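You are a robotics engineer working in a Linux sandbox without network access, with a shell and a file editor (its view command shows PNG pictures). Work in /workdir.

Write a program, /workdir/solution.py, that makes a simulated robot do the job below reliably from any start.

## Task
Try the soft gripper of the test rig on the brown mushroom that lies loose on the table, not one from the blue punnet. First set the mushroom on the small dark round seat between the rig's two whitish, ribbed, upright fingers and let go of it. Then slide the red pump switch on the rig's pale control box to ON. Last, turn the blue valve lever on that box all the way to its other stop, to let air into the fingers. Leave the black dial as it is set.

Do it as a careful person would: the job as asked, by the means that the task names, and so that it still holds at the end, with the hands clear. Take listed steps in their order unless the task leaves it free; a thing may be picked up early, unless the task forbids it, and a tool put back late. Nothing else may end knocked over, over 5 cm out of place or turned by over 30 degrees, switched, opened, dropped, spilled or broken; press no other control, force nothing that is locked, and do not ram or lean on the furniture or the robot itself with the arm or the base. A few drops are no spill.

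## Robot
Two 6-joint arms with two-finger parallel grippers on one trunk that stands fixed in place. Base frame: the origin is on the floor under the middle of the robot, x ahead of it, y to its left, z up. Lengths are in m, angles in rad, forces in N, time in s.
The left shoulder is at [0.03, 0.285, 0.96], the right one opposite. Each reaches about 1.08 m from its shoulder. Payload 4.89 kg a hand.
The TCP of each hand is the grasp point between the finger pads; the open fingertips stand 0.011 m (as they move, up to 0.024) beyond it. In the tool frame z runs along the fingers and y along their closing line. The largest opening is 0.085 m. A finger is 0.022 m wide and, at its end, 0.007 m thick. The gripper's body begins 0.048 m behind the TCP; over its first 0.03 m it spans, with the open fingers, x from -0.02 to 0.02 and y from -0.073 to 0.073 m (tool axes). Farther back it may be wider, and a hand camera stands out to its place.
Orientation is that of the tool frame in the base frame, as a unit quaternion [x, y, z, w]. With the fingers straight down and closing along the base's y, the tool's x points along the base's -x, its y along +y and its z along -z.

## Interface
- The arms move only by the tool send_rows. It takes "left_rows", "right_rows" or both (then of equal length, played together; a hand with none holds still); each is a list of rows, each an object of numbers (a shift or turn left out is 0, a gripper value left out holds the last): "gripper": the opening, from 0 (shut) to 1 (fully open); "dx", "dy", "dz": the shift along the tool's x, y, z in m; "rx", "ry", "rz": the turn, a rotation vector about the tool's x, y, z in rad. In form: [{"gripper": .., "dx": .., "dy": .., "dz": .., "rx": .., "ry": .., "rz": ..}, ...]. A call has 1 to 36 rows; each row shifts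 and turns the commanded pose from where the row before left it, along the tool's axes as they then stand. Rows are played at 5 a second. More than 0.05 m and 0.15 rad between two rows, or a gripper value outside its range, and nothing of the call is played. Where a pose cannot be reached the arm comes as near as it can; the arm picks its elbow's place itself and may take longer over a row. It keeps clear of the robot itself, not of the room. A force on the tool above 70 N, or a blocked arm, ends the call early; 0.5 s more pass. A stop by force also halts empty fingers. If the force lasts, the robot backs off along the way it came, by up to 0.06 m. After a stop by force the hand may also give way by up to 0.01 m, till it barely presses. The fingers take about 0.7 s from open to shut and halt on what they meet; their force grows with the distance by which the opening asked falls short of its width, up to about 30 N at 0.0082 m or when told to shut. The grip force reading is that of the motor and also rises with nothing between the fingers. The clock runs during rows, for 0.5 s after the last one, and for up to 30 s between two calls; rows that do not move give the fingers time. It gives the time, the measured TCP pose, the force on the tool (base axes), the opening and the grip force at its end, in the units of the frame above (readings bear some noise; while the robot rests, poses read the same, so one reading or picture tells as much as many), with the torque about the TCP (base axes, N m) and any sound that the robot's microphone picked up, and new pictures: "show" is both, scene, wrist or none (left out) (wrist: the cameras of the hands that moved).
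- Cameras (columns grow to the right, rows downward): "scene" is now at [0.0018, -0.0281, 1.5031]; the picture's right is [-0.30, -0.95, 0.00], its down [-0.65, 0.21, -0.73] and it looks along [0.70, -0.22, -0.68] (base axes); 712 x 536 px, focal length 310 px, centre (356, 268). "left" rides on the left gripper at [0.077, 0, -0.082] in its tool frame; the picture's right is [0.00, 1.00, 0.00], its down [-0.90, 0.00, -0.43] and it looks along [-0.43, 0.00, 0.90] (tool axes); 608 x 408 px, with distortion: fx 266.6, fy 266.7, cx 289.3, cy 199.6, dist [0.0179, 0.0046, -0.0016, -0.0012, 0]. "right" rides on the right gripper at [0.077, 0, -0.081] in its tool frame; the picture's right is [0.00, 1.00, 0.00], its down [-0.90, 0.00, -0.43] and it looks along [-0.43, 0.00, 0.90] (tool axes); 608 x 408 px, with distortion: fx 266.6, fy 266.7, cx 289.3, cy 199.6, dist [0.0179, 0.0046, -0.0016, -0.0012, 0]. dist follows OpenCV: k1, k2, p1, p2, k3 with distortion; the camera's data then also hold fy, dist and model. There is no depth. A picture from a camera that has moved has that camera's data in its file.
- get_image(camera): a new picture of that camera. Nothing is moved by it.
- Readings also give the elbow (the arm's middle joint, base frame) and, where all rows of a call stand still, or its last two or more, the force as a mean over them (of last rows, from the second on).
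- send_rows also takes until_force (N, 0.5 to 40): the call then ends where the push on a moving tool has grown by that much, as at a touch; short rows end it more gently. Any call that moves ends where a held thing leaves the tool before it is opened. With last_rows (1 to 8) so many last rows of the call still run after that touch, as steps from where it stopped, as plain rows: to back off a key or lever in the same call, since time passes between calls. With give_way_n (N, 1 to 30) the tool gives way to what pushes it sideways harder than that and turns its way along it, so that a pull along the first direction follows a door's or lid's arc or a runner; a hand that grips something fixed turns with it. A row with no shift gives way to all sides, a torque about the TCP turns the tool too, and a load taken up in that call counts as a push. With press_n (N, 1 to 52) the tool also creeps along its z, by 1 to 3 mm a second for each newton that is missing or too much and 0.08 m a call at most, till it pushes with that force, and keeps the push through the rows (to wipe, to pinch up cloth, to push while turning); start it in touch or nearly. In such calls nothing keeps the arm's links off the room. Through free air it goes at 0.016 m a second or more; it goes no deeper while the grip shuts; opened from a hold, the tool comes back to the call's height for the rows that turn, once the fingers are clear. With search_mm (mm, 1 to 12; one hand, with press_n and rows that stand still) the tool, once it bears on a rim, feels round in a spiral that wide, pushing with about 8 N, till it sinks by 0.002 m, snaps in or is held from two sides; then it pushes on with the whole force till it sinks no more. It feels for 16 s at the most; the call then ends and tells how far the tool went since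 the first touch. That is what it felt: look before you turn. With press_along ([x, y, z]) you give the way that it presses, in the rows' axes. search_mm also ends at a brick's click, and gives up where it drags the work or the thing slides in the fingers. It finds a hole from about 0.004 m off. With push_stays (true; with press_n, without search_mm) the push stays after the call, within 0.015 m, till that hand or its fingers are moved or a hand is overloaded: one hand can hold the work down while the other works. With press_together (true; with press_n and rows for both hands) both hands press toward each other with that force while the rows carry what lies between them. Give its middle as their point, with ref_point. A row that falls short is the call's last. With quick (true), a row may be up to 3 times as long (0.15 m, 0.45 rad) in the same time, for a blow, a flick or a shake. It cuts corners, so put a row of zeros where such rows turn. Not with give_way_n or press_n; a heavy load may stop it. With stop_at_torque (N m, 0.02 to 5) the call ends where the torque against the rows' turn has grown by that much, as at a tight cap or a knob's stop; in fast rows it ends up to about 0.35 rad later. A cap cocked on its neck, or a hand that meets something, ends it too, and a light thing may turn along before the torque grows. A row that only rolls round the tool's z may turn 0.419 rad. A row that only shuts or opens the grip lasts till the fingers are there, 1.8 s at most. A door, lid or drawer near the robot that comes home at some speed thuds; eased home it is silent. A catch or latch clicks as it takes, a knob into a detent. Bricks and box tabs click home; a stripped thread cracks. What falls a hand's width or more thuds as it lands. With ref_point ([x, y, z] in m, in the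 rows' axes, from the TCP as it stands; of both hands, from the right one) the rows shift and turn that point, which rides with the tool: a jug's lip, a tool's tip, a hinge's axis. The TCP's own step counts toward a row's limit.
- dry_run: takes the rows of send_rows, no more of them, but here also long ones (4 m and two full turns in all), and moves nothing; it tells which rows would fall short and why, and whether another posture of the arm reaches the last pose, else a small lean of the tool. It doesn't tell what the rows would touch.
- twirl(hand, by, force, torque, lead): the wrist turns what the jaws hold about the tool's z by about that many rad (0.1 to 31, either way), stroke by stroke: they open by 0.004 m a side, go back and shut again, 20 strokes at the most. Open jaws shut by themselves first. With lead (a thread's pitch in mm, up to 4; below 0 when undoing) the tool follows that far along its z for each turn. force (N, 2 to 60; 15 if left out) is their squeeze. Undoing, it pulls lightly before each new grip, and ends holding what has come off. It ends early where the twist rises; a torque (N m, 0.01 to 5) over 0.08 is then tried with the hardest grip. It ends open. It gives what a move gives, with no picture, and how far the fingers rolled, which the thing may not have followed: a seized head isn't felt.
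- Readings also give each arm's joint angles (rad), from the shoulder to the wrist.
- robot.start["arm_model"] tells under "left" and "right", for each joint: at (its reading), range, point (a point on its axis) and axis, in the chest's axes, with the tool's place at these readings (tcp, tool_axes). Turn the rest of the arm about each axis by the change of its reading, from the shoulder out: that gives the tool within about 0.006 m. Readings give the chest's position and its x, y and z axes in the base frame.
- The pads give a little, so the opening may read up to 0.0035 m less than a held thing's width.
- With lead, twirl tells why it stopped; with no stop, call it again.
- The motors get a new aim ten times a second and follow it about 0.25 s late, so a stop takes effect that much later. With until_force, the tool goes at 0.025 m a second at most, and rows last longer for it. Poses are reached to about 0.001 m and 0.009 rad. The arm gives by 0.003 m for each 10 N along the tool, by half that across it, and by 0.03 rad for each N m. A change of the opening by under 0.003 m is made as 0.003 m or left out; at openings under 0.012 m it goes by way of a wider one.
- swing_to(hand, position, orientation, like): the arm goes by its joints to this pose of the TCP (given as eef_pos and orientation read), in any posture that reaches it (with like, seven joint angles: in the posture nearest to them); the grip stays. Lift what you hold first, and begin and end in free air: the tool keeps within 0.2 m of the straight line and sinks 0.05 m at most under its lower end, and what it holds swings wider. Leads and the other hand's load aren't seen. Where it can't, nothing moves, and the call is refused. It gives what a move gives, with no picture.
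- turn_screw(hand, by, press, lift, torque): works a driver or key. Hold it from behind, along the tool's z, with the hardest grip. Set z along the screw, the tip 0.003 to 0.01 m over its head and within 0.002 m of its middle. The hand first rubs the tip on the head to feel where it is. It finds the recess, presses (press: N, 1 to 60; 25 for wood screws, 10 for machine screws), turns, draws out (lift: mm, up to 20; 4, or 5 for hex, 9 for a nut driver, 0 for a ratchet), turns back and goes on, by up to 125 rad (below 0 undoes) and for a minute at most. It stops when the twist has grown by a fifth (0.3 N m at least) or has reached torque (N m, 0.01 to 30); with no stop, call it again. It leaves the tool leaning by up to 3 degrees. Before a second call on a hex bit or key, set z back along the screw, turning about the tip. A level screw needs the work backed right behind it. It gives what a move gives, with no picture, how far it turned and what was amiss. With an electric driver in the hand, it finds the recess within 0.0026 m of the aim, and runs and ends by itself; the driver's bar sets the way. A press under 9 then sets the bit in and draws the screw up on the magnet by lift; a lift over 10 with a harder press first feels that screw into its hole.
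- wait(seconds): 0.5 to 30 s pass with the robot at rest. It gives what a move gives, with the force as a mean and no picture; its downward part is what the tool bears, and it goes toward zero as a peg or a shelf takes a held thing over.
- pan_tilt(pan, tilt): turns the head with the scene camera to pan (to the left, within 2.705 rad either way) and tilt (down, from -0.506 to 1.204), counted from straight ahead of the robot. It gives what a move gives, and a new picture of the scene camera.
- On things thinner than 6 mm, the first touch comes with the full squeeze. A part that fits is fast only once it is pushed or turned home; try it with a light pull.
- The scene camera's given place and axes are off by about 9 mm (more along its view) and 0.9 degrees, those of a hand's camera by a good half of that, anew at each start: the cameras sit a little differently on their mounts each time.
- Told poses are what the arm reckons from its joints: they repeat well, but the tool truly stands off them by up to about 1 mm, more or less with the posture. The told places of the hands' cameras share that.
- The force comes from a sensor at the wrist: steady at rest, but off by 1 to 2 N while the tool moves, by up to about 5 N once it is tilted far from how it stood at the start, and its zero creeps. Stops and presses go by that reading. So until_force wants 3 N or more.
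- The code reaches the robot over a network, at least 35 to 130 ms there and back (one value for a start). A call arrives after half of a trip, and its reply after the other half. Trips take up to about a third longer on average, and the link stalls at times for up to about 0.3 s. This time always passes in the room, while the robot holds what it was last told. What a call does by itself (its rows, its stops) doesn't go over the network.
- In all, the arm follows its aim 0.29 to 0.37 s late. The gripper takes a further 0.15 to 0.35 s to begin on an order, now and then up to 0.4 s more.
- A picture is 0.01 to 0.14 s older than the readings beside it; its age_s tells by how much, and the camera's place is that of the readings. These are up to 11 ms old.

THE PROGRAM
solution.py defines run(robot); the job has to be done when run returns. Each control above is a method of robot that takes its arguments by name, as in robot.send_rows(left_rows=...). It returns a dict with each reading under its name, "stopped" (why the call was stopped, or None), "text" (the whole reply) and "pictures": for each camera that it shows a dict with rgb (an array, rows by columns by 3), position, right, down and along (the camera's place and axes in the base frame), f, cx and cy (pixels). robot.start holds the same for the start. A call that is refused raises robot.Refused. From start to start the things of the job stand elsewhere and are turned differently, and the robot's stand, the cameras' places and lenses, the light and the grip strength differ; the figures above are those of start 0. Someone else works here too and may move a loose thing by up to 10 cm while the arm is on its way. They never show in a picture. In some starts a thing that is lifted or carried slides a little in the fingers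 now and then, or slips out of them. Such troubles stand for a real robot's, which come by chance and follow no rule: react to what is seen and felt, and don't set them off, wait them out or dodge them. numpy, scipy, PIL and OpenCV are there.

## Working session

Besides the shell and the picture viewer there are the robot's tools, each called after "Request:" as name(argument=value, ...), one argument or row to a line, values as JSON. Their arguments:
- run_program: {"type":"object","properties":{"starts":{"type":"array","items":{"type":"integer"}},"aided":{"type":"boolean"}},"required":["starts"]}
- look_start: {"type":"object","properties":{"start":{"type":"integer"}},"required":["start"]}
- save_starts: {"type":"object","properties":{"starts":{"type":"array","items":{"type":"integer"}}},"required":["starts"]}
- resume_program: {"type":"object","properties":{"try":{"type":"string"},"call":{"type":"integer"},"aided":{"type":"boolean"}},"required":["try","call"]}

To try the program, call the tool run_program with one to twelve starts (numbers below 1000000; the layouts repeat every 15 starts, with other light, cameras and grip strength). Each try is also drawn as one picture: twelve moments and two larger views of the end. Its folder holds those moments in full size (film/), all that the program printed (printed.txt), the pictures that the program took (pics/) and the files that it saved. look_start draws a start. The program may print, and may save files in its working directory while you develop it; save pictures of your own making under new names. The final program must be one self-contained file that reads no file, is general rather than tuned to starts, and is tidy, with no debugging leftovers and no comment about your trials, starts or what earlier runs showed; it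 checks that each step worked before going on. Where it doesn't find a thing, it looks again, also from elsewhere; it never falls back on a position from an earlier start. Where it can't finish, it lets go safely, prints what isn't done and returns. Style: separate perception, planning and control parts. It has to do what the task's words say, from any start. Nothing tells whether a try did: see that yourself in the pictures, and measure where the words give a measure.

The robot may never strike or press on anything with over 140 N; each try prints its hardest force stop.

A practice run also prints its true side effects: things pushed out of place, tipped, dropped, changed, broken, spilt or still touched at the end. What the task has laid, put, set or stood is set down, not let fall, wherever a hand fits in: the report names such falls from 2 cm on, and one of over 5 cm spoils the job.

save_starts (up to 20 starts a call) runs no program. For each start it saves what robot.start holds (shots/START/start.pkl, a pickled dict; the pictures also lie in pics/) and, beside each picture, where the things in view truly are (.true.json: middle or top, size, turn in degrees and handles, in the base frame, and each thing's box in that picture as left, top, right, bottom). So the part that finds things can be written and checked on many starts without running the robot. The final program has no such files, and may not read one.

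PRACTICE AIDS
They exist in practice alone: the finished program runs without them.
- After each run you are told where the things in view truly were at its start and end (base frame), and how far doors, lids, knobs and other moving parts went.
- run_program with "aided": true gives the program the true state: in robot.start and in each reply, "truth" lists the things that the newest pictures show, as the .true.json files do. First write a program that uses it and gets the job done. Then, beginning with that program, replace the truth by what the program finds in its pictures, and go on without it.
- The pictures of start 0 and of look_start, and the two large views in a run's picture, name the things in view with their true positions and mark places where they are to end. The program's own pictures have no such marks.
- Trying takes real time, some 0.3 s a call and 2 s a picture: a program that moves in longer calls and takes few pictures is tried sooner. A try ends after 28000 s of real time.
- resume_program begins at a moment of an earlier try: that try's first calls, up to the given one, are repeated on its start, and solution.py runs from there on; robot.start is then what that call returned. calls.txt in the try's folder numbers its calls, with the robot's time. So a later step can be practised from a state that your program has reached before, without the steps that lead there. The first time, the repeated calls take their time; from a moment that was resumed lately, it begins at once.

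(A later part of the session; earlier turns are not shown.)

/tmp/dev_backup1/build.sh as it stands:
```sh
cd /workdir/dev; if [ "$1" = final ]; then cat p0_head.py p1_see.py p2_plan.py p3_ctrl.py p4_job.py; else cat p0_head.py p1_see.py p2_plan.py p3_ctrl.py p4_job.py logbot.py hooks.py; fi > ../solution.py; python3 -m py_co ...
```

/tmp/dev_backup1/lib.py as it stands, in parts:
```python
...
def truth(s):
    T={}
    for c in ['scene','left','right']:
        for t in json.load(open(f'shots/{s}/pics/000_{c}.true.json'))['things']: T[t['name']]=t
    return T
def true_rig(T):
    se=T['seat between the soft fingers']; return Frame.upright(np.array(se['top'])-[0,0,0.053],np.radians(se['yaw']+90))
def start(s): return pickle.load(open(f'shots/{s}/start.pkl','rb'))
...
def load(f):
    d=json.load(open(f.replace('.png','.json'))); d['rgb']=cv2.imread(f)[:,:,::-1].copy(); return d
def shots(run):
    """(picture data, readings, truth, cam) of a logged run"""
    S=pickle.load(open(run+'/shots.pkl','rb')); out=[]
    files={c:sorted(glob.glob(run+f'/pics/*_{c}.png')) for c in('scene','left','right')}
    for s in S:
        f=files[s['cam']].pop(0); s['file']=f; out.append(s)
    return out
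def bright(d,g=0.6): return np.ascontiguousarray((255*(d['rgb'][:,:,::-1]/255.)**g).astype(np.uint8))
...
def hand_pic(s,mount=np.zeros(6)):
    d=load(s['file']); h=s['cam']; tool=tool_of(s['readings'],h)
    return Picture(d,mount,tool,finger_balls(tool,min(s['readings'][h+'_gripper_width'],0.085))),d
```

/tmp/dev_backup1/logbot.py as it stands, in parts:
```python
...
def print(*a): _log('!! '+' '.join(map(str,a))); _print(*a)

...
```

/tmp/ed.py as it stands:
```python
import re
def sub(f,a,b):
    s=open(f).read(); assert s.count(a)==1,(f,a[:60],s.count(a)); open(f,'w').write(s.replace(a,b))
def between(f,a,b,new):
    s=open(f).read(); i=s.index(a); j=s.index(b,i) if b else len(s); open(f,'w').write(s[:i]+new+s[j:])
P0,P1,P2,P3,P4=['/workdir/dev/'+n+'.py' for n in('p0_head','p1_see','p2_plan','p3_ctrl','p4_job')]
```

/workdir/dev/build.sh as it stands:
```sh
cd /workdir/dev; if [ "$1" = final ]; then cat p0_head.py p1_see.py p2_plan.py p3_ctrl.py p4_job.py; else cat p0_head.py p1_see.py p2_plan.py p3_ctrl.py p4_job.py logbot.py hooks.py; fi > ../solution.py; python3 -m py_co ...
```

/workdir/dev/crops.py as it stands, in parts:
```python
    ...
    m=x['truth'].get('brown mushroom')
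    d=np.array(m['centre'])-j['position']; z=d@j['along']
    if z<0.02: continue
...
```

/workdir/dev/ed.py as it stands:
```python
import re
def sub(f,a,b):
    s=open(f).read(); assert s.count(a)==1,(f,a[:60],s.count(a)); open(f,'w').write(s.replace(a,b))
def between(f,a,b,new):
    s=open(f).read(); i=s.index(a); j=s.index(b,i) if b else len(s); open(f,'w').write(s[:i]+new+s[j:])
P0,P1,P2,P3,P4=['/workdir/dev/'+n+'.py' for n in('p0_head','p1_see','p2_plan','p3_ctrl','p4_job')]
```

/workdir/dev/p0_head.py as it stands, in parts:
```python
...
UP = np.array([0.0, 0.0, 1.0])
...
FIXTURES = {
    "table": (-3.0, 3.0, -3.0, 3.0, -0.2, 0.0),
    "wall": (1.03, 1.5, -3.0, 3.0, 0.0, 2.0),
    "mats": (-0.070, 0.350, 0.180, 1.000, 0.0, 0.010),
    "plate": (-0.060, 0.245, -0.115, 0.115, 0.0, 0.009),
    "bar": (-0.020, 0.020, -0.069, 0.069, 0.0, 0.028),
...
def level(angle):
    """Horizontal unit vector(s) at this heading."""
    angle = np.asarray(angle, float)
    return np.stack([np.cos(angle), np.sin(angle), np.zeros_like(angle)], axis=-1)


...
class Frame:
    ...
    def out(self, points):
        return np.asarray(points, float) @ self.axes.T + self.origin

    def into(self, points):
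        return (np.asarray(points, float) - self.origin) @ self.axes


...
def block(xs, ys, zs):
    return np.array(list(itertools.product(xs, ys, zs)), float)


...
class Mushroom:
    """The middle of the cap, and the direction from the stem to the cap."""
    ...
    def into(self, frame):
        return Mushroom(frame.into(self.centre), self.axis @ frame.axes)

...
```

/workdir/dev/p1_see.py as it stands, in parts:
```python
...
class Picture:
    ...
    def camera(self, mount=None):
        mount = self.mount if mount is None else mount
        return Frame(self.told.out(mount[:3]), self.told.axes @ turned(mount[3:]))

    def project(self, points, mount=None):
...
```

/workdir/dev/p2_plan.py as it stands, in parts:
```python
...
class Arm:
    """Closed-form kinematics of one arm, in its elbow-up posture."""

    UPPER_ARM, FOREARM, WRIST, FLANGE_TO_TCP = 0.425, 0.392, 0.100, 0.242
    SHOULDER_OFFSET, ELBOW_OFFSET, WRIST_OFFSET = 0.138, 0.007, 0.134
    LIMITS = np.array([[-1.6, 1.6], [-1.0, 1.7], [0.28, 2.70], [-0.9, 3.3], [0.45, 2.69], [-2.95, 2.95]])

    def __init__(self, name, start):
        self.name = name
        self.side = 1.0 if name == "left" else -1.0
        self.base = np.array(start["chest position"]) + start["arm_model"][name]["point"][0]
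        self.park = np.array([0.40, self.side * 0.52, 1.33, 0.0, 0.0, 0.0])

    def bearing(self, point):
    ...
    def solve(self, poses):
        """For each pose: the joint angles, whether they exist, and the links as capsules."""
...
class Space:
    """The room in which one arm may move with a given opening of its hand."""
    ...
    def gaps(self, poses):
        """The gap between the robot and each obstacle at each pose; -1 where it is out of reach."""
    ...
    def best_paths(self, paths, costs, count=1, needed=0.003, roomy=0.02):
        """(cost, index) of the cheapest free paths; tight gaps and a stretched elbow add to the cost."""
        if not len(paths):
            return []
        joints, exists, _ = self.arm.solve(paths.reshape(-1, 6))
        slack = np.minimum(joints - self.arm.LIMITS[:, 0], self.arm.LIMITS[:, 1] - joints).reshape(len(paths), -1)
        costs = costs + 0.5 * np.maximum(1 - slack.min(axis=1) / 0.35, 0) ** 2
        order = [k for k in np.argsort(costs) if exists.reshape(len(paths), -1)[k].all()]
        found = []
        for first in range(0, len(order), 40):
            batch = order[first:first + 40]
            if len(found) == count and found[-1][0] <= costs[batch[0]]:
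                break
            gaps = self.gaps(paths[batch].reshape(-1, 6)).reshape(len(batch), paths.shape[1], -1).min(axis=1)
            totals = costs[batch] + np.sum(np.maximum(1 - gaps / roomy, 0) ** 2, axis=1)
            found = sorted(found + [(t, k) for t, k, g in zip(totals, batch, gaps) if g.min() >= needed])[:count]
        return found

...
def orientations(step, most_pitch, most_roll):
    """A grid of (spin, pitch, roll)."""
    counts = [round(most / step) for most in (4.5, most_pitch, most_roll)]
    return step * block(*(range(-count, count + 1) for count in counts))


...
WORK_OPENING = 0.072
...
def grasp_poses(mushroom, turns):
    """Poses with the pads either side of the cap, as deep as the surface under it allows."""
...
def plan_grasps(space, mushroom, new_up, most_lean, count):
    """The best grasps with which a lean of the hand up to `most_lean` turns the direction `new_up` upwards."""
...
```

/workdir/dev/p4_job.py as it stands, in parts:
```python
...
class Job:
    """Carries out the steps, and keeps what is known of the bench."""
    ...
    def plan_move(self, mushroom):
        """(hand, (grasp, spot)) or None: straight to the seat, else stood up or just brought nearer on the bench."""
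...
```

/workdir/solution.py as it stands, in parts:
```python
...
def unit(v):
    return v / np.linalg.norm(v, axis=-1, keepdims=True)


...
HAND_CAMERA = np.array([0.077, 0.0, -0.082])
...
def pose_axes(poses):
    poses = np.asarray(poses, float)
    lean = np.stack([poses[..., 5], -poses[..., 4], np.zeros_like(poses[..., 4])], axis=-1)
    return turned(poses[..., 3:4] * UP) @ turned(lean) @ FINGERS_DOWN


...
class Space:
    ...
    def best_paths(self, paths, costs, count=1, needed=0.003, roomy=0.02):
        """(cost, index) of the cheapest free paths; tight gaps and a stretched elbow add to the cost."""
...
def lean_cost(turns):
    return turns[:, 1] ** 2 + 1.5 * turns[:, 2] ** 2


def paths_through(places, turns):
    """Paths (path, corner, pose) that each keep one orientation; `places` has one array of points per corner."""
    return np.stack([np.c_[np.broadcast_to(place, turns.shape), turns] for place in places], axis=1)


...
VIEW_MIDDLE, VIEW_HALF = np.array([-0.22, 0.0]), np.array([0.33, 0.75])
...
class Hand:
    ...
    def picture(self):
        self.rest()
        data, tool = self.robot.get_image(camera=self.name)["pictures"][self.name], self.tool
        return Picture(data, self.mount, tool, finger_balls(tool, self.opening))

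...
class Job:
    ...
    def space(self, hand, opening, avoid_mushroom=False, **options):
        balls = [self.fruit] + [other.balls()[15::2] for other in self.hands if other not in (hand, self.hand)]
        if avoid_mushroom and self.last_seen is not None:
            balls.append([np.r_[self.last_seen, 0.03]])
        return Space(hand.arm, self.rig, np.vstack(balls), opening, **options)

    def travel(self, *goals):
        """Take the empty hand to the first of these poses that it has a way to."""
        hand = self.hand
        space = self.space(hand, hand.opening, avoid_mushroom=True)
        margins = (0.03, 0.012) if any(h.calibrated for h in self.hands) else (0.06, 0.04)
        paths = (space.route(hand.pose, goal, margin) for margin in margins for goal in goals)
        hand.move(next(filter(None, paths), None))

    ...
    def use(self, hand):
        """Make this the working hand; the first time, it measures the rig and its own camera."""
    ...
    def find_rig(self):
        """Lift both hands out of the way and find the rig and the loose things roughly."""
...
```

View /workdir/runs/033_start13/film.png

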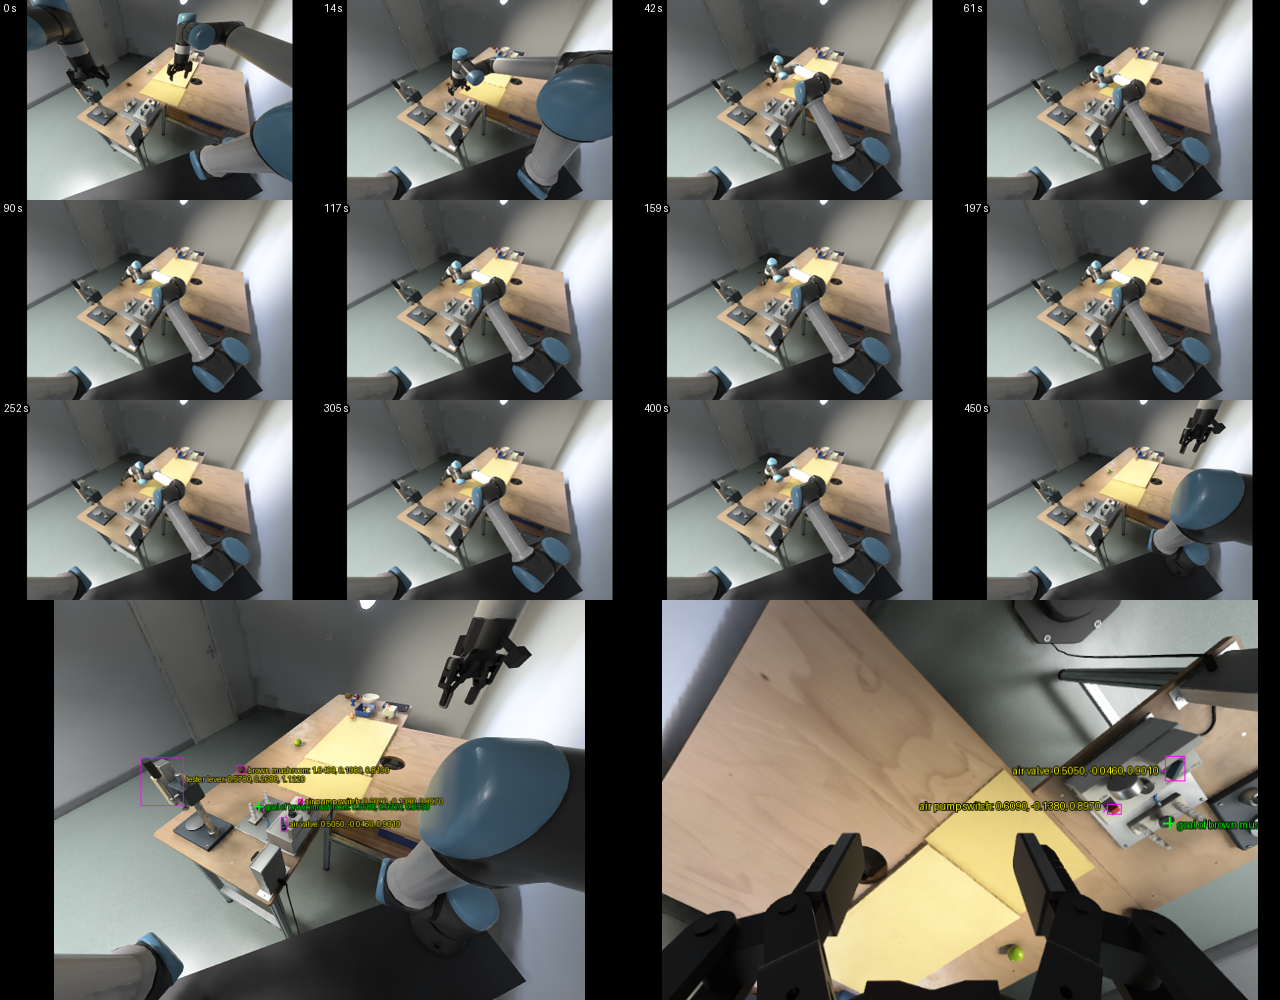

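```bash
cd /workdir; for t in 12 13 14 15 16; do echo "--- t$t"; head -c 1500 dev/t$t.py; done; cat dev/lib.py | head -40
```

```text
--- t12
exec(open('dev/lib.py').read())
class R: pass
rng=np.random.default_rng(int(sys.argv[1]))
for s in range(int(sys.argv[2]),15,2):
    T=truth(s); rig=true_rig(T); r=R(); r.start=start(s); job=Job(r); job.rig=rig
    job.space=lambda hand,opening,avoid=False,**o: Space(hand.arm,rig,job.fruit,opening,**o)
    pic=Picture(r.start['pictures']['scene']); job.fruit=fruit_balls(pic,rig)[:1]; job.fruit[:,3]=0.042
    c0=np.array(T['brown mushroom']['centre'])
    for k in range(6):
        if k==0: c=c0.copy(); ax=UP
        elif k==1: c=c0+level(rng.uniform(0,7))*rng.uniform(.05,.1); ax=UP
        else:
            u=min(rng.uniform(0,1.5),1); c=c0+(rig.out([-.13,0.02,0])-c0)*u+rng.normal(size=3)*0.015
            ax=-UP if k==2 else np.cos(LYING_TILT)*UP+np.sin(LYING_TILT)*level(rng.uniform(0,7))
        m=Mushroom(c,ax); m.centre[2]=0.8+m.extent(-UP)
        if len(job.fruit) and np.linalg.norm(job.fruit[0,:3]-c)<0.07: continue
        t=time.time(); mv=job.plan_move(m); o=f'{s:2d} {k} at {rig.into(c)[:2].round(2)} '
        if mv:
            hand,(g,spot)=mv; put=plan_put(job.space(hand,WORK_OPENING),g.load,spot,g.pose[3])[1]
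            p=plan_carry(job.space(hand,0.045).holding(g.load),shifted(g.pose,CARRY_HEIGHT*UP),put,True)
            o+=f"{hand.name[0]} {'seat ' if spot[2]>0.83 else 'relay'} res {np.degrees(np.arccos(min(1,abs(g.load.up@g.load.mushroom.axis)))):.0f} g{g.pose[3:].round(1)} p{put[3:].round(1)} "
            o+=str([(rig.into(Frame(q[:3],pose_axes(q)).out(g.l--- t13
exec(open('dev/lib.py').read())
import re
_fo=fit_outlines
def fit_outlines(*a,**k):
    global last
    last=_fo(*a,**k); return last
rng=np.random.default_rng(0)
for run in sum([sorted(glob.glob('runs/'+a+'*')) for a in sys.argv[1:]],[]):
    S=shots(run); L=open(run+'/log.txt').read().split('\n')
    for i,l in enumerate(L):
        if 'measure_rig' not in l: continue
        n=int(re.match(r'  #(\d+)',L[i-1])[1]); P=[s for s in S if s['n']<=n][-2:]
        tr=true_rig(truth(int(run.split('start')[1])%15))
        rough=Frame.upright(tr.origin+rng.normal(size=3)*[.015,.015,0],tr.heading+rng.normal()*0.05)
        t=time.time(); rig,mount,match=measure_rig([hand_pic(s)[0] for s in P],rough)
        print(run[5:],P[0]['cam'][0],((rig.origin-tr.origin)*1000).round(1),round(np.degrees(wrapped(rig.heading-tr.heading)),2),f'{match:.2f}',np.round(last[1],1),f'{time.time()-t:.0f}s')
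--- t14
exec(open('dev/lib.py').read())
import re
def cases(pats):
  for run in sum([sorted(glob.glob('runs/'+a+'*')) for a in pats],[]):
    S=shots(run); L=open(run+'/log.txt').read().split('\n'); mounts={}; n=0
    for l in L:
        m=re.match(r'  #(\d+)',l)
        if m: n=int(m[1])
        P=[s for s in S if s['n']<=n][-2:]
        if 'measure_rig' in l:
            mounts[P[-1]['cam']]=np.array(re.search(r'mount \[(.*?)\]',l)[1].split(),float)/1000
            m=re.search(r'measure_rig \[(.*?)\] (\S+)',l); rig=Frame.upright(np.array(m[1].split(),float),np.radians(float(m[2])))
        if 'resting_mushroom' in l: yield run,P,mounts[P[-1]['cam']],rig
if __name__=='__main__':
  k=0;bad=0
  for run,P,mount,rig in cases(sys.argv[1:]):
    pics=[hand_pic(s,mount)[0] for s in P]; t=P[-1]['truth']['brown mushroom']; c=np.array(t['centre'])
    F=[brown_spots(p,rig)+brown_spots(p,rig,SEAT_TOP+CAP_CENTRE) for p in pics]
    if not all(F): print(run,P[0]['file'],'no spot'); continue
    spots=[min(f,key=lambda s:np.linalg.norm((s-c)*[1,1,3])) for f in F]
    m,match=resting_mushroom(pics,spots,rig); tilt=np.degrees(np.arccos(m.axis[2])); err=(m.centre-0.0038*m.axis-c)*1000; k+=1
    if abs(tilt-t['tilt'])>17 or np.abs(err).max()>3.5 or match<0.75:
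        print(P[0]['file'][5:],P[1]['file'][-12:],err.round(1),round(tilt),t['tilt'],round(match,2),((np.array(spots)-c)*1000).round().tolist())
  print(k,'cases')
--- t15
exec(open('dev/lib.py').read())
import re
# all pictures: missed / false brown spots
miss=tot=0
for run in sum([sorted(glob.glob('runs/'+a+'*')) for a in sys.argv[1:]],[]):
    rig=true_rig(truth(int(run.split('start')[1])%15))
    for s in shots(run)[3:]:
        if s['cam']=='scene': p=Picture(load(s['file']))
        else:
            p=hand_pic(s)[0]
            if p.tool.origin[2]<0.925: continue
        c=np.array(s['truth']['brown mushroom']['centre']); f=brown_spots(p,rig)+(brown_spots(p,rig,SEAT_TOP+CAP_CENTRE) if s['cam']!='scene' else [])
        eye=p.camera().origin; d=[np.linalg.norm(np.cross(unit(x-eye),c-eye)) for x in f]
        vis=p.shows(c+0.02*circle(6),rig).all(); tot+=vis
        if vis and min(d+[1])>0.04: print('MISS',s['file'])
        for x,e in zip(f,d):
            if e>0.05: print('false',s['file'][5:],rig.into(x).round(2))
print(tot)
--- t16
exec(open('dev/lib.py').read())
class R: pass
rng=np.random.default_rng(1)
for s in map(int,sys.argv[1:]):
    T=truth(s); rig=true_rig(T); r=R(); r.start=start(s); job=Job(r); job.rig=rig
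    job.space=lambda hand,opening,avoid=False,**o: Space(hand.arm,rig,job.fruit,opening,**o)
    for xy in [(0,-0.094),(0.046,0.015),(0.046,-0.02),(0.093,0.02),(0.093,-0.03),(-0.03,-0.14)]:
        o=f'{s} {xy}'
        for k in range(4):
            ax=[UP,-UP][k] if k<2 else np.cos(LYING_TILT)*UP+np.sin(LYING_TILT)*level(rng.uniform(0,7))
            m=Mushroom(rig.out([*xy,0.02]),ax); m.centre[2]=0.8+m.extent(-UP)+ground_under(m.centre,rig)
            t=time.time(); mv=job.plan_move(m)
            o+=f" | {'UILL'[k]} "+((('seat' if mv[1][1][2]>0.83 else 'relay')) if mv else 'NONE')+f' {time.time()-t:.0f}s'
        print(o,flush=True)
import pickle,time,json,glob,sys
exec(compile(''.join(open(f'dev/{n}.py').read() for n in ('p0_head','p1_see','p2_plan','p3_ctrl','p4_job')),'parts','exec'))
np.set_printoptions(suppress=True,linewidth=200)
def truth(s):
    T={}
    for c in ['scene','left','right']:
        for t in json.load(open(f'shots/{s}/pics/000_{c}.true.json'))['things']: T[t['name']]=t
    return T
def true_rig(T):
    se=T['seat between the soft fingers']; return Frame.upright(np.array(se['top'])-[0,0,0.053],np.radians(se['yaw']+90))
def start(s): return pickle.load(open(f'shots/{s}/start.pkl','rb'))
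def tool_of(rd,h): return Frame(np.array(rd[h+'_eef_pos']),Rotation.from_quat(rd[h+'_orientation']).as_matrix())
def load(f):
    d=json.load(open(f.replace('.png','.json'))); d['rgb']=cv2.imread(f)[:,:,::-1].copy(); return d
def shots(run):
    """(picture data, readings, truth, cam) of a logged run"""
    S=pickle.load(open(run+'/shots.pkl','rb')); out=[]
    files={c:sorted(glob.glob(run+f'/pics/*_{c}.png')) for c in('scene','left','right')}
    for s in S:
        f=files[s['cam']].pop(0); s['file']=f; out.append(s)
    return out
def bright(d,g=0.6): return np.ascontiguousarray((255*(d['rgb'][:,:,::-1]/255.)**g).astype(np.uint8))
def draw(im,pic,parts,frame,mount,col=(0,255,0),S=1):
    for part in parts:
        pts,n=outline(pic,part,frame,mount); px=pic.project(frame.out(pts),mount)
        for p,q in zip(px,n):
            p=(p+0.5)*S-0.5
            if np.all(np.abs(p)<5000): cv2.circle(im,tuple(np.round(p).astype(int)),0 if S==1 else 1,col,-1)
def hand_pic(s,mount=np.zeros(6)):
    d=load(s['file']); h=s['cam']; tool=tool_of(s['readings'],h)
    return Picture(d,mount,tool,finger_balls(tool,min(s['readings'][h+'_gripper_width'],0.085))),d
```

```bash
cd /workdir; cat > dev/t17.py <<'E'
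exec(open('dev/lib.py').read())
n=0
for run in sorted(glob.glob('runs/0*')):
    try: S=pickle.load(open(run+'/shots.pkl','rb'))
    except Exception: continue
    S=[s for s in S if 'brown mushroom' in s['truth']]
    if not S or S[0]['readings']['time']>0: continue
    n+=1; c0=np.array(S[0]['truth']['brown mushroom']['centre'])
    for s in S:
        if min(s['readings'][h+'_gripper_width'] for h in('left','right'))<0.06: break
        c=np.array(s['truth']['brown mushroom']['centre'])
        if np.linalg.norm(c-c0)>0.005:
            rig=true_rig(truth(int(run.split('start')[1])%15))
            d=lambda p:[round(float(np.linalg.norm(p-[.03,y,.96])),3) for y in(.285,-.285)]
            print(run[5:],s['readings']['time'],rig.into(c0)[:2].round(3),rig.into(c)[:2].round(3),(c-c0)[:2].round(3),round(np.linalg.norm(c-c0),3),d(c0),d(c)); break
print(n)
for s in range(15):
    T=truth(s); c=np.array(T['brown mushroom']['centre']); rig=true_rig(T); print(s,rig.into(c)[:2].round(3),[round(float(np.linalg.norm(c-[.03,y,.96])),3) for y in(.285,-.285)],round(np.degrees(rig.heading)))
print(start(0)['arm_model']['left']['range'])
E
python3 dev/t17.py
```

```text
003_start1 19.4 [-0.328  0.286] [-0.266  0.309] [0.062 0.023] 0.066 [0.387, 0.602] [0.439, 0.657]
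010_start12 46.2 [-0.189  0.429] [-0.148  0.465] [0.041 0.036] 0.055 [0.506, 0.758] [0.546, 0.811]
010_start14 46.4 [-0.318  0.119] [-0.331  0.027] [-0.013 -0.092] 0.093 [0.376, 0.527] [0.416, 0.452]
010_start4 43.0 [-0.187  0.034] [-0.19   0.113] [ 0.058 -0.054] 0.079 [0.903, 0.945] [0.972, 0.981]
010_start7 48.0 [-0.18   0.286] [-0.125  0.248] [ 0.055 -0.038] 0.067 [0.536, 0.665] [0.598, 0.685]
011_start28 56.9 [-0.247  0.255] [-0.156  0.24 ] [-0.075 -0.054] 0.092 [1.036, 1.05] [0.98, 0.964]
033_start13 61.2 [-0.247  0.255] [-0.317  0.209] [0.017 0.081] 0.083 [1.036, 1.05] [1.035, 1.093]
35
0 [-0.17   0.093] [0.945, 0.955] -135
1 [-0.328  0.286] [0.387, 0.602] 0
2 [-0.206 -0.06 ] [0.561, 0.496] 0
3 [-0.272  0.41 ] [0.756, 0.957] -45
4 [-0.187  0.034] [0.903, 0.945] -135
5 [-0.295  0.48 ] [0.793, 1.024] -45
6 [-0.229  0.192] [0.992, 0.985] -135
7 [-0.18   0.286] [0.536, 0.665] 0
8 [-0.127  0.412] [1.062, 0.966] -135
9 [-0.313  0.352] [0.344, 0.637] 0
10 [-0.321  0.655] [0.401, 0.858] 0
11 [-0.33   0.332] [0.331, 0.612] 0
12 [-0.189  0.429] [0.506, 0.758] 0
13 [-0.247  0.255] [1.036, 1.05] -135
14 [-0.318  0.119] [0.376, 0.527] 0
[[-2.96706, 2.96706], [-1.65806, 1.95477], [0.0, 0.0], [0.03491, 2.86234], [-1.15192, 4.76475], [-2.96706, 2.96706], [-3.05433, 3.05433]]
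```

```bash
cd /workdir; python3 - <<'E'
exec(open('/workdir/dev/ed.py').read())
sub(P2,'[0.28, 2.70]','[0.15, 2.70]')
sub(P2,'slack.min(axis=1) / 0.35','slack.min(axis=1) / 0.45')
sub(P2,'costs = costs + 0.5 * np.maximum(1 - slack','costs = costs + 0.9 * np.maximum(1 - slack')
E
cat > dev/t18.py <<'E'
exec(open('dev/lib.py').read())
class R: pass
for s in map(int,sys.argv[1:]):
    T=truth(s); rig=true_rig(T); r=R(); r.start=start(s); job=Job(r); job.rig=rig
    job.space=lambda hand,opening,avoid=False,**o: Space(hand.arm,rig,job.fruit,opening,**o)
    c0=np.array(T['brown mushroom']['centre']); o=f'{s}: '
    for a in np.radians(np.arange(-100,101,20)):
        c=c0+0.075*level(a); c[2]=0.8228; mv=job.plan_move(Mushroom(c,UP))
        d=min(np.linalg.norm(c-[.03,y,.96]) for y in(.285,-.285))
        o+=f"{np.degrees(a):.0f}({d:.2f}):"+(mv[0].name[0]+('S' if mv[1][1][2]>0.83 else 'R') if mv else '--')+' '
    print(o,flush=True)
E
python3 dev/t18.py 13 8 & python3 dev/t18.py 6 0; wait; for r in 21 23 43 5 7; do grep "w=0.04" runs/033_start$r/log.txt | sed 's/.*w=0.0\(4[0-9]*\) g=\([0-9.]*\).*/\2/' | tr '\n' ' '; echo; done
```

```text
13: -100(1.02):rS -80(1.04):rR -60(1.07):rR -40(1.09):-- -20(1.11):-- 0(1.11):-- 20(1.10):-- 40(1.08):-- 60(1.06):-- 80(1.03):-- 100(1.01):-- 
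6: -100(0.95):rS -80(0.98):rS -60(1.00):rS -40(1.03):rS -20(1.05):rR 0(1.06):rR 20(1.05):-- 40(1.03):lR 60(1.01):lR 80(0.98):rR 100(0.96):rS 
8: -100(0.95):rS -80(0.97):rS -60(1.00):rS -40(1.02):rS -20(1.03):rS 0(1.04):rS 20(1.04):rS 40(1.03):rS 60(1.01):rS 80(0.99):rS 100(0.96):rS 
0: -100(0.92):rS -80(0.95):rS -60(0.97):rS -40(0.99):rS -20(1.01):rS 0(1.02):rR 20(1.01):rR 40(0.99):-- 60(0.96):lR 80(0.94):rS 100(0.91):rS 
0.0 0.0 0.0 0.1 0.1 0.1 0.0 0.0 0.1 1.0 0.3 0.5 0.6 0.2 0.6 0.2 0.3 0.4 0.5 0.0 1.2 0.9 1.1 1.5 0.6 1.0 0.3 0.9 1.4 0.8 1.1 0.6 1.2 0.8 1.0 0.5 2.1 1.3 1.1 
0.1 0.1 0.1 0.1 0.0 0.0 0.1 0.0 0.1 0.0 0.2 0.5 0.0 0.5 0.4 0.4 0.0 0.1 0.2 0.6 0.7 0.8 0.9 1.6 0.9 0.5 1.0 1.1 1.1 0.3 1.2 0.3 1.0 1.0 1.0 0.7 1.0 0.8 
0.0 0.1 0.1 0.0 0.5 0.4 0.6 0.2 0.8 0.3 0.6 0.2 0.4 0.7 1.1 0.3 0.8 0.5 0.8 0.1 0.1 0.0 0.0 1.1 0.6 0.3 0.8 0.7 0.4 0.8 0.2 0.9 0.1 0.7 0.7 0.1 0.2 0.9 
0.3 0.2 0.0 0.5 1.2 0.9 1.0 1.0 1.0 0.5 0.5 0.4 1.0 0.8 0.4 0.8 0.8 0.8 1.2 
0.0 0.0 0.0 0.0 0.1 0.0 0.1 0.0 0.7 0.8 0.2 0.0 0.1 0.1 0.7 0.6 0.5 0.2 0.4 0.0 1.5 1.5 1.4 1.9 1.1 1.6 1.3 1.0 1.2 1.3 0.5 0.7 1.8 1.2 1.0 
```

```bash
cd /workdir; cat > dev/t19.py <<'E'
exec(open('dev/lib.py').read())
class R: pass
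names=list(FIXTURES)
for s,a in [(0,40),(6,20),(13,100),(13,80)]:
    T=truth(s); rig=true_rig(T); r=R(); r.start=start(s); job=Job(r); job.rig=rig
    c=np.array(T['brown mushroom']['centre'])+0.075*level(np.radians(a)); c[2]=0.8228; m=Mushroom(c,UP)
    for hand in job.hands:
        sp=Space(hand.arm,rig,np.zeros((0,4)),WORK_OPENING)
        for mp,mr in((1.0,.3),(1.3,.5)):
            poses=grasp_poses(m,orientations(0.1,mp,mr)); poses=poses[hand.arm.solve(poses)[1]]
            if not len(poses): print(s,a,hand.name,'unreachable',round(np.linalg.norm(c-hand.arm.base),3)); continue
            g=np.vstack([sp.gaps(poses[i:i+500]) for i in range(0,len(poses),500)]); ok=g[:,0]>0.003; g=g[ok]; poses=poses[ok]
            if not len(g): print(s,a,hand.name,'table'); continue
            k=g[:,1:].min(1).argmax()
            print(s,a,hand.name,rig.into(c)[:2].round(2),len(g),poses[k,3:].round(1),names[g[k,1:].argmin()+1],g[k,1:].min().round(3),len(plan_grasps(sp,m,UP,1.05,16)))
E
python3 dev/t19.py
```

```text
0 40 left [-0.25  0.1 ] 1654 [ 1.9 -1.   0.3] tester 0.014 1
0 40 left [-0.25  0.1 ] 1898 [ 1.8 -1.1  0.2] tester 0.016 1
0 40 right [-0.25  0.1 ] 513 [-2.2 -0.9 -0.3] gauge 0.002 0
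0 40 right [-0.25  0.1 ] 513 [-2.2 -0.9 -0.3] gauge 0.002 0
6 20 left [-0.3   0.22] 264 [ 1.8 -0.9 -0.3] tester 0.002 0
6 20 left [-0.3   0.22] 264 [ 1.8 -0.9 -0.3] tester 0.002 0
6 20 right [-0.3   0.22] 133 [-2.2 -0.8  0.3] display -0.004 0
6 20 right [-0.3   0.22] 133 [-2.2 -0.8  0.3] display -0.004 0
13 100 left [-0.29  0.19] 1309 [ 1.8 -0.9 -0.3] tester -0.006 0
13 100 left [-0.29  0.19] 1496 [ 1.8 -0.9 -0.3] tester -0.006 0
13 100 right [-0.29  0.19] 10 [-2.2 -0.9  0.3] display -0.006 0
13 100 right [-0.29  0.19] 10 [-2.2 -0.9  0.3] display -0.006 0
13 80 left [-0.31  0.21] 777 [ 2.2 -1.   0.3] tester lever -0.006 0
13 80 left [-0.31  0.21] 806 [ 2.2 -1.   0.3] tester lever -0.006 0
13 80 right unreachable 1.115
13 80 right unreachable 1.115
```

```bash
cd /workdir; cat > dev/t20.py <<'E'
exec(open('dev/lib.py').read())
C=[]
for run in sorted(glob.glob('runs/033*')+glob.glob('runs/015*')+glob.glob('runs/010*')):
    rig=true_rig(truth(int(run.split('start')[1])%15))
    for s in shots(run):
        if s['cam']=='scene': continue
        d=json.load(open(s['file'].replace('.png','.json'))); eye=np.array(d['position']); A=np.array([d['right'],d['down'],d['along']])
        v=(rig.out([(-.1,-.18,.36),(-.2,-.18,.15),(-.1,-.18,.1)])-eye)@A.T
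        if (v[:,2]>0).all() and (np.abs(v[:,0]/v[:,2])<1).all() and (v[:,1]/v[:,2]<0.25).all() and (v[:,1]/v[:,2]>-0.72).all(): C.append((rig.into(eye),s,rig))
print(len(C)); 
ims=[]
for target in [(-.15,.2,.3),(.2,-.1,.35),(-.4,-.1,.4),(-.15,-.18,.65)]:
    e,s,rig=min(C,key=lambda c:np.linalg.norm(c[0]-target)); p,d=hand_pic(s); im=bright(d); print(e.round(2),s['file']); allp=[]
    im=cv2.resize(im,None,fx=2,fy=2,interpolation=cv2.INTER_CUBIC)
    for n in('tester','tester lever','gauge','display'):
        B=block(*np.reshape(FIXTURES[n],(3,2))); px=p.project(rig.out(B))*2+0.5
        if n[0]=='t': allp.append(px)
        for i in range(8):
            for b in(1,2,4):
                if i&b and np.abs(px[[i,i^b]]).max()<3000: cv2.line(im,tuple(px[i].round().astype(int)),tuple(px[i^b].round().astype(int)),(0,255,0),1)
    c=np.vstack(allp); c=(c.max(0)+c.min(0))/2
    ims.append(cv2.getRectSubPix(im,(600,480),tuple(map(float,c))))
cv2.imwrite('/tmp/t.png',np.vstack([np.hstack(ims[:2]),np.hstack(ims[2:])]))
E
python3 dev/t20.py
```

```text
1
[-0.03 -0.29  0.5 ] runs/015_start35/pics/000_right.png
[-0.03 -0.29  0.5 ] runs/015_start35/pics/000_right.png
[-0.03 -0.29  0.5 ] runs/015_start35/pics/000_right.png
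[-0.03 -0.29  0.5 ] runs/015_start35/pics/000_right.png
```

View /tmp/t.png

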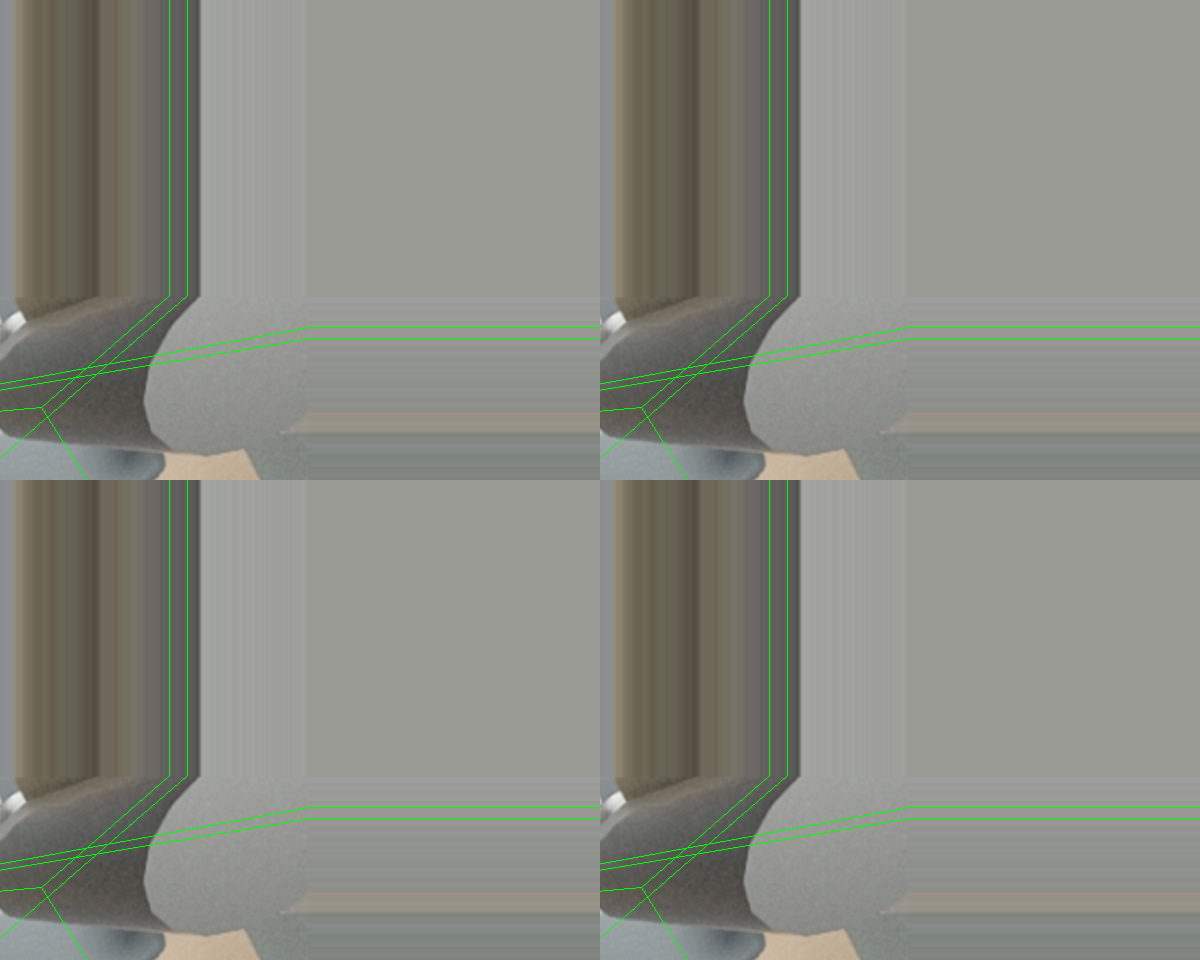

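```bash
cd /workdir; sh dev/build.sh; cat >> solution.py <<'E'
def _run(robot):
    job=Job(robot); job.find_rig(); hand=job.hands[0]; job.use(hand); rig=job.rig
    for eye,target in [((-.15,.13,.3),(-.15,-.18,.24)),((.13,-.02,.36),(-.12,-.18,.24)),((-.38,.05,.36),(-.15,-.18,.24)),((-.1,-.08,.55),(-.13,-.18,.3)),((0.03,0,.25),(.22,0,.12))]:
        turns=orientations(0.1,1.3,0.5); axes=pose_axes(np.c_[np.zeros_like(turns),turns]); e=rig.out(eye)
        cost=8*np.linalg.norm(axes@unit(np.r_[VIEW_MIDDLE,1.0])-unit(rig.out(target)-e),axis=1)+0.3*lean_cost(turns)
        paths=paths_through([e-axes@HAND_CAMERA],turns)
        found=job.space(hand,0.085).best_paths(paths,cost,count=3,needed=0.03,roomy=0.04)
        try: job.travel(*[paths[k,0] for _,k in found]); hand.picture()
        except Failure as f: print(f)
E
```

```text
1530 ../solution.py
```

Request:
run_program(
  starts=[7],
  aided=true,
)

```text
start 7: the program ran to its end; ended at 86 s after 28 calls; force stops 0; side effects: none; picture: runs/034_start7/film.png
truly, at the start (base frame, m): brown mushroom middle [0.525, 0.136, 0.819], turned 119.0 degrees; seat between the soft fingers top [0.705, -0.15, 0.853], turned -90.0 degrees; air pump switch middle [0.867, -0.072, 0.897], slid to 0.0 (shut 0.0, open 0.016); air valve middle [0.875, -0.211, 0.901], turned to -50.0 degrees (shut -50.0, open 50.0); force gauge middle [0.511, -0.33, 1.042], slid to -0.0 (shut 0.0, open 0.065); tester lever middle [0.601, -0.381, 1.122], turned to -0.0 degrees (shut 0.0, open 90.0); gauge power key middle [0.478, -0.314, 0.995], slid to -0.0 (shut 0.0, open 0.002); gauge zero key middle [0.478, -0.346, 0.995], slid to -0.0 (shut 0.0, open 0.002); right soft finger tip middle [0.705, -0.196, 0.908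], turned to -0.0 degrees (shut 0.0, open 40.0)
truly, at the end (base frame, m): brown mushroom middle [0.525, 0.136, 0.819], turned 119.0 degrees; seat between the soft fingers top [0.705, -0.15, 0.853], turned -90.0 degrees; air pump switch middle [0.867, -0.072, 0.897], slid to 0.0 (shut 0.0, open 0.016); air valve middle [0.875, -0.211, 0.901], turned to -50.0 degrees (shut -50.0, open 50.0); gauge needle middle [0.918, -0.108, 0.926], turned to -0.0 degrees (shut 0.0, open 270.0); pressure regulator middle [0.873, -0.145, 0.898], turned to 120.0 degrees (shut 0.0, open 270.0); left soft finger tip middle [0.705, -0.104, 0.908], turned to -0.0 degrees (shut 0.0, open 40.0); right soft finger tip middle [0.705, -0.196, 0.908], turned to -0.0 degrees (shut 0.0, open 40.0); left soft finger upper link middle [0.705, -0.103, 0.885], turned to -0.1 degrees (shut 0.0, open 40.0); right soft finger upper link middle [0.705, -0.197, 0.885], turned to -0.1 degrees (shut 0.0, open 40.0); left soft finger lower link middle [0.705, -0.103, 0.862], turned to -0.1 degrees (shut 0.0, open 40.0); right soft finger lower link middle [0.705, -0.197, 0.862], turned to -0.1 degrees (shut 0.0, open 40.0); left soft finger root middle [0.705, -0.103, 0.839], turned to -0.2 degrees (shut 0.0, open 40.0); right soft finger root middle [0.705, -0.197, 0.839], turned to -0.2 degrees (shut 0.0, open 40.0); finger rig plug middle [0.901, -0.375, 0.915], turned -90.0 degrees; finger rig cord middle [0.859, -0.338, 0.818]
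truly, parts that move: air pump switch slides from 0 (shut) to 16 (open) mm: 0 at the start, 0 to 0 on the way, 0 at the end; air valve turns from -50 (shut) to 50 (open) degrees: -50 at the start, -50 to -50 on the way, -50 at the end; force gauge slides from 0 (shut) to 65 (open) mm: -0 at the start, -0 to -0 on the way, -0 at the end; tester lever turns from 0 (shut) to 90 (open) degrees: -0 at the start, -0 to -0 on the way, -0 at the end; gauge power key slides from 0 (shut) to 2 (open) mm: -0 at the start, -0 to -0 on the way, -0 at the end; gauge zero key slides from 0 (shut) to 2 (open) mm: -0 at the start, -0 to -0 on the way, -0 at the end; right soft finger tip turns from 0 (shut) to 40 (open) degrees: -0 at the start, -0 to -0 on the way, -0 at the end; left soft finger tip turns from 0 (shut) to 40 (open) degrees: -0 at the start, -0 to -0 on the way, -0 at the end
```

```bash
cd /workdir; cat > dev/t20.py <<'E'
exec(open('dev/lib.py').read())
rig=true_rig(truth(7)); ims=[]
for s in shots('runs/034_start7')[-5:]:
    p,d=hand_pic(s); im=bright(d); S=1.6
    im=cv2.resize(im,None,fx=S,fy=S,interpolation=cv2.INTER_CUBIC); print(rig.into(p.camera().origin).round(2))
    for n in FIXTURES:
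        if not (n.startswith('tester') and n!='tester foot' or n in('gauge','display')): continue
        B=block(*np.reshape(FIXTURES[n],(3,2))); px=p.project(rig.out(B))*S+0.3
        for i in range(8):
            for b in(1,2,4):
                if i&b and np.abs(px[[i,i^b]]).max()<1500: cv2.line(im,tuple(px[i].round().astype(int)),tuple(px[i^b].round().astype(int)),(0,255,0),1)
    ims.append(im[:430,150:780])
ims.append(0*ims[0])
cv2.imwrite('/tmp/t.png',np.vstack([np.hstack(ims[i:i+2]) for i in(0,2,4)]))
E
python3 dev/t20.py
```

```text
[-0.15  0.13  0.3 ]
[ 0.13 -0.02  0.36]
[-0.38  0.05  0.36]
[-0.1  -0.08  0.55]
[ 0.03 -0.    0.25]
```

View /tmp/t.png

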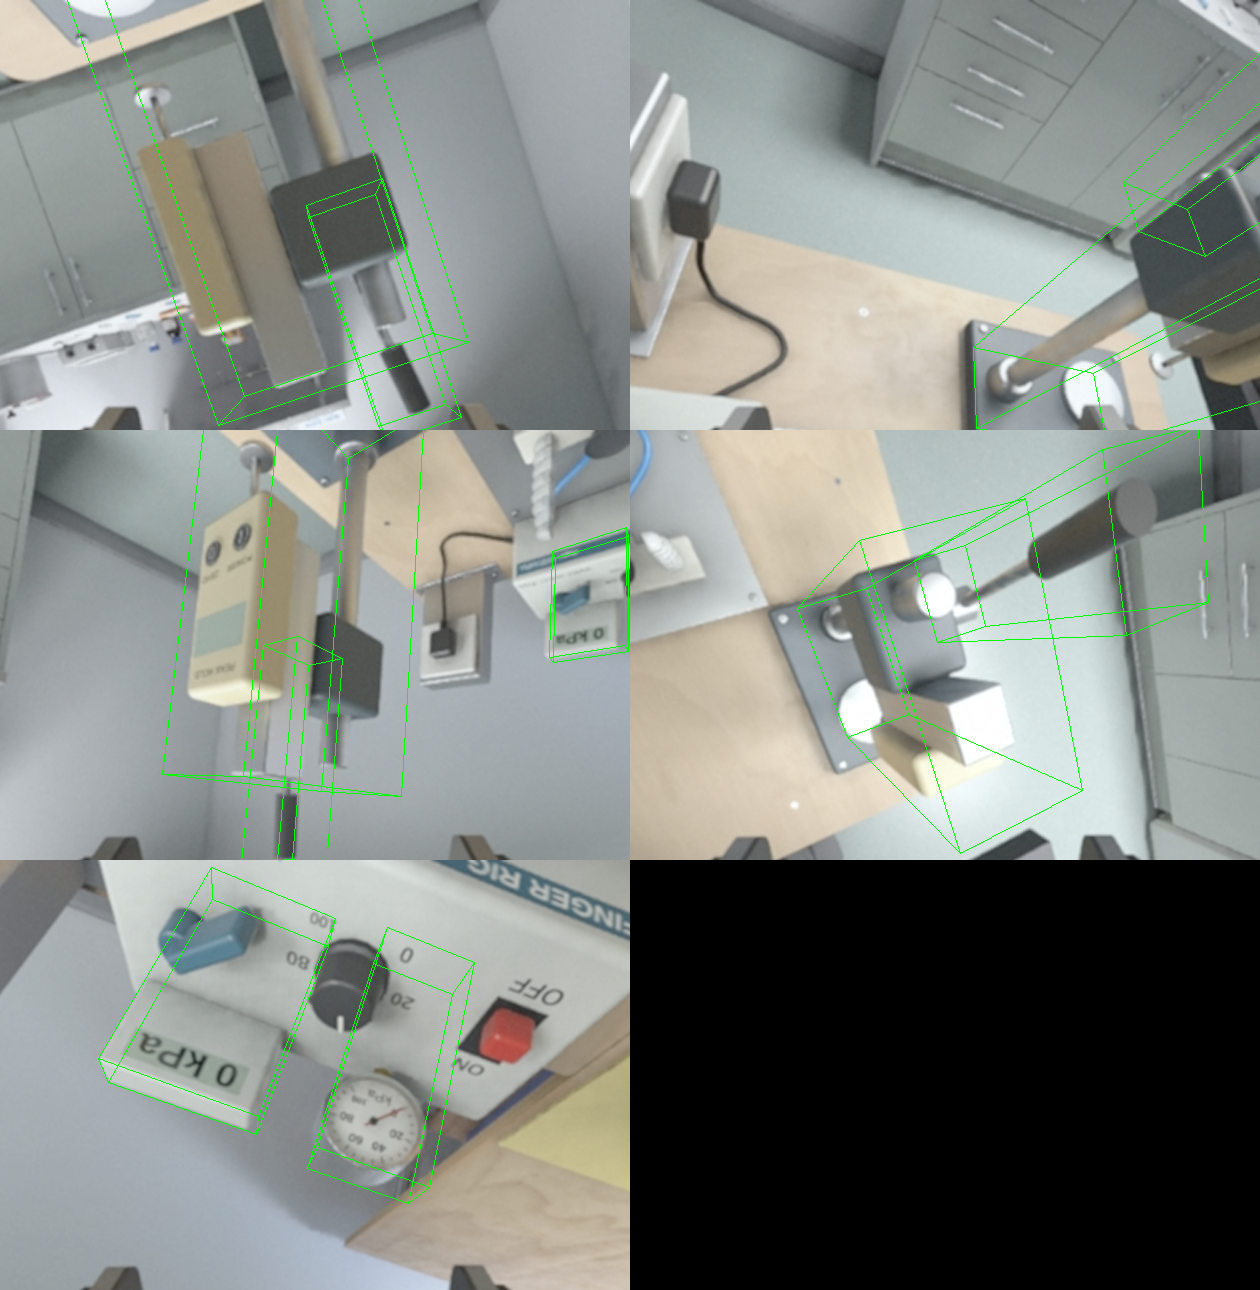

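```bash
cd /workdir; cat > /tmp/a.py <<'E'
exec(open('dev/lib.py').read())
rig=true_rig(truth(7)); P=[hand_pic(s)[0] for s in shots('runs/034_start7')[-5:]]
def o(k,x,y): return (P[k],np.array([(x-630*(k%2)+150-.3)/1.6,(y-430*(k//2)-.3)/1.6]))
for n,obs in dict(head_lo_xhi=[o(0,377,153),o(2,381,641)],head_lo_xlo=[o(0,271,187),o(2,337,619)],head_hi_xlo=[o(0,303,282),o(2,330,710),o(3,888,695)],head_hi_xhi=[o(0,407,245),o(2,378,716),o(3,848,578)],
  head_hi_xhi_ylo=[o(3,935,553),o(1,1228,165)],head_lo_xhi_ylo=[o(1,1130,240),o(0,372,166)],
  g_lo_xlo=[o(0,139,150),o(2,266,492)],g_hi_xlo=[o(0,203,335),o(2,250,700),o(3,925,797)],g_lo_xhi=[o(0,178,137),o(2,296,516)],
  s_hi_xhi=[o(0,325,372),o(3,948,702)],s_hi_xlo=[o(0,277,387),o(3,967,764)],col_top=[o(0,393,326),o(3,935,595),o(2,333,766)],col_foot=[o(1,1007,385),o(3,838,622)],platen=[o(0,152,97),o(1,1162,365),o(2,256,455)],lever_top=[o(0,418,408),o(3,1136,506)]).items():
    r=least_squares(lambda x:np.concatenate([p.project(rig.out([x]))[0]-px for p,px in obs]),[-.1,-.16,.25]); print(n,r.x.round(4),np.abs(r.fun).max().round(1))
print({k:v for k,v in truth(7)['force gauge'].items() if k in('centre','size')}, rig.into(truth(7)['force gauge']['centre']))
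E
python3 /tmp/a.py; grep -n "FIXTURES" dev/p[1-4]*.py
```

```text
head_lo_xhi [-0.0814 -0.1599  0.2154] 0.6
head_lo_xlo [-0.1539 -0.1502  0.2203] 5.0
head_hi_xlo [-0.1526 -0.1458  0.2863] 7.1
head_hi_xhi [-0.0811 -0.148   0.2812] 6.4
head_hi_xhi_ylo [-0.075  -0.2059  0.2786] 3.0
head_lo_xhi_ylo [-0.0767 -0.2122  0.2088] 0.9
g_lo_xlo [-0.2277 -0.152   0.1686] 3.4
g_hi_xlo [-0.2252 -0.1457  0.2979] 6.9
g_lo_xhi [-0.201  -0.152   0.1686] 3.3
s_hi_xhi [-0.1564 -0.1596  0.3415] 3.8
s_hi_xlo [-0.1929 -0.1601  0.3411] 2.1
col_top [-0.1029 -0.177   0.3284] 5.0
col_foot [-0.0964 -0.1771  0.0201] 1.2
platen [-0.2132 -0.1879  0.1148] 3.7
lever_top [-0.0925 -0.2341  0.4073] 4.5
{'centre': [0.511, -0.33, 1.042]} [-0.194 -0.18   0.242]
dev/p1_see.py:21:        boxes = np.array(list(FIXTURES.values())).reshape(-1, 3, 2)
dev/p1_see.py:276:    boxes = np.array([box for box in FIXTURES.values() if box[5] > 0.04]).reshape(-1, 3, 2)
dev/p2_plan.py:106:        boxes = np.array([box for name, box in FIXTURES.items() if name not in ignore]).reshape(-1, 3, 2)
```

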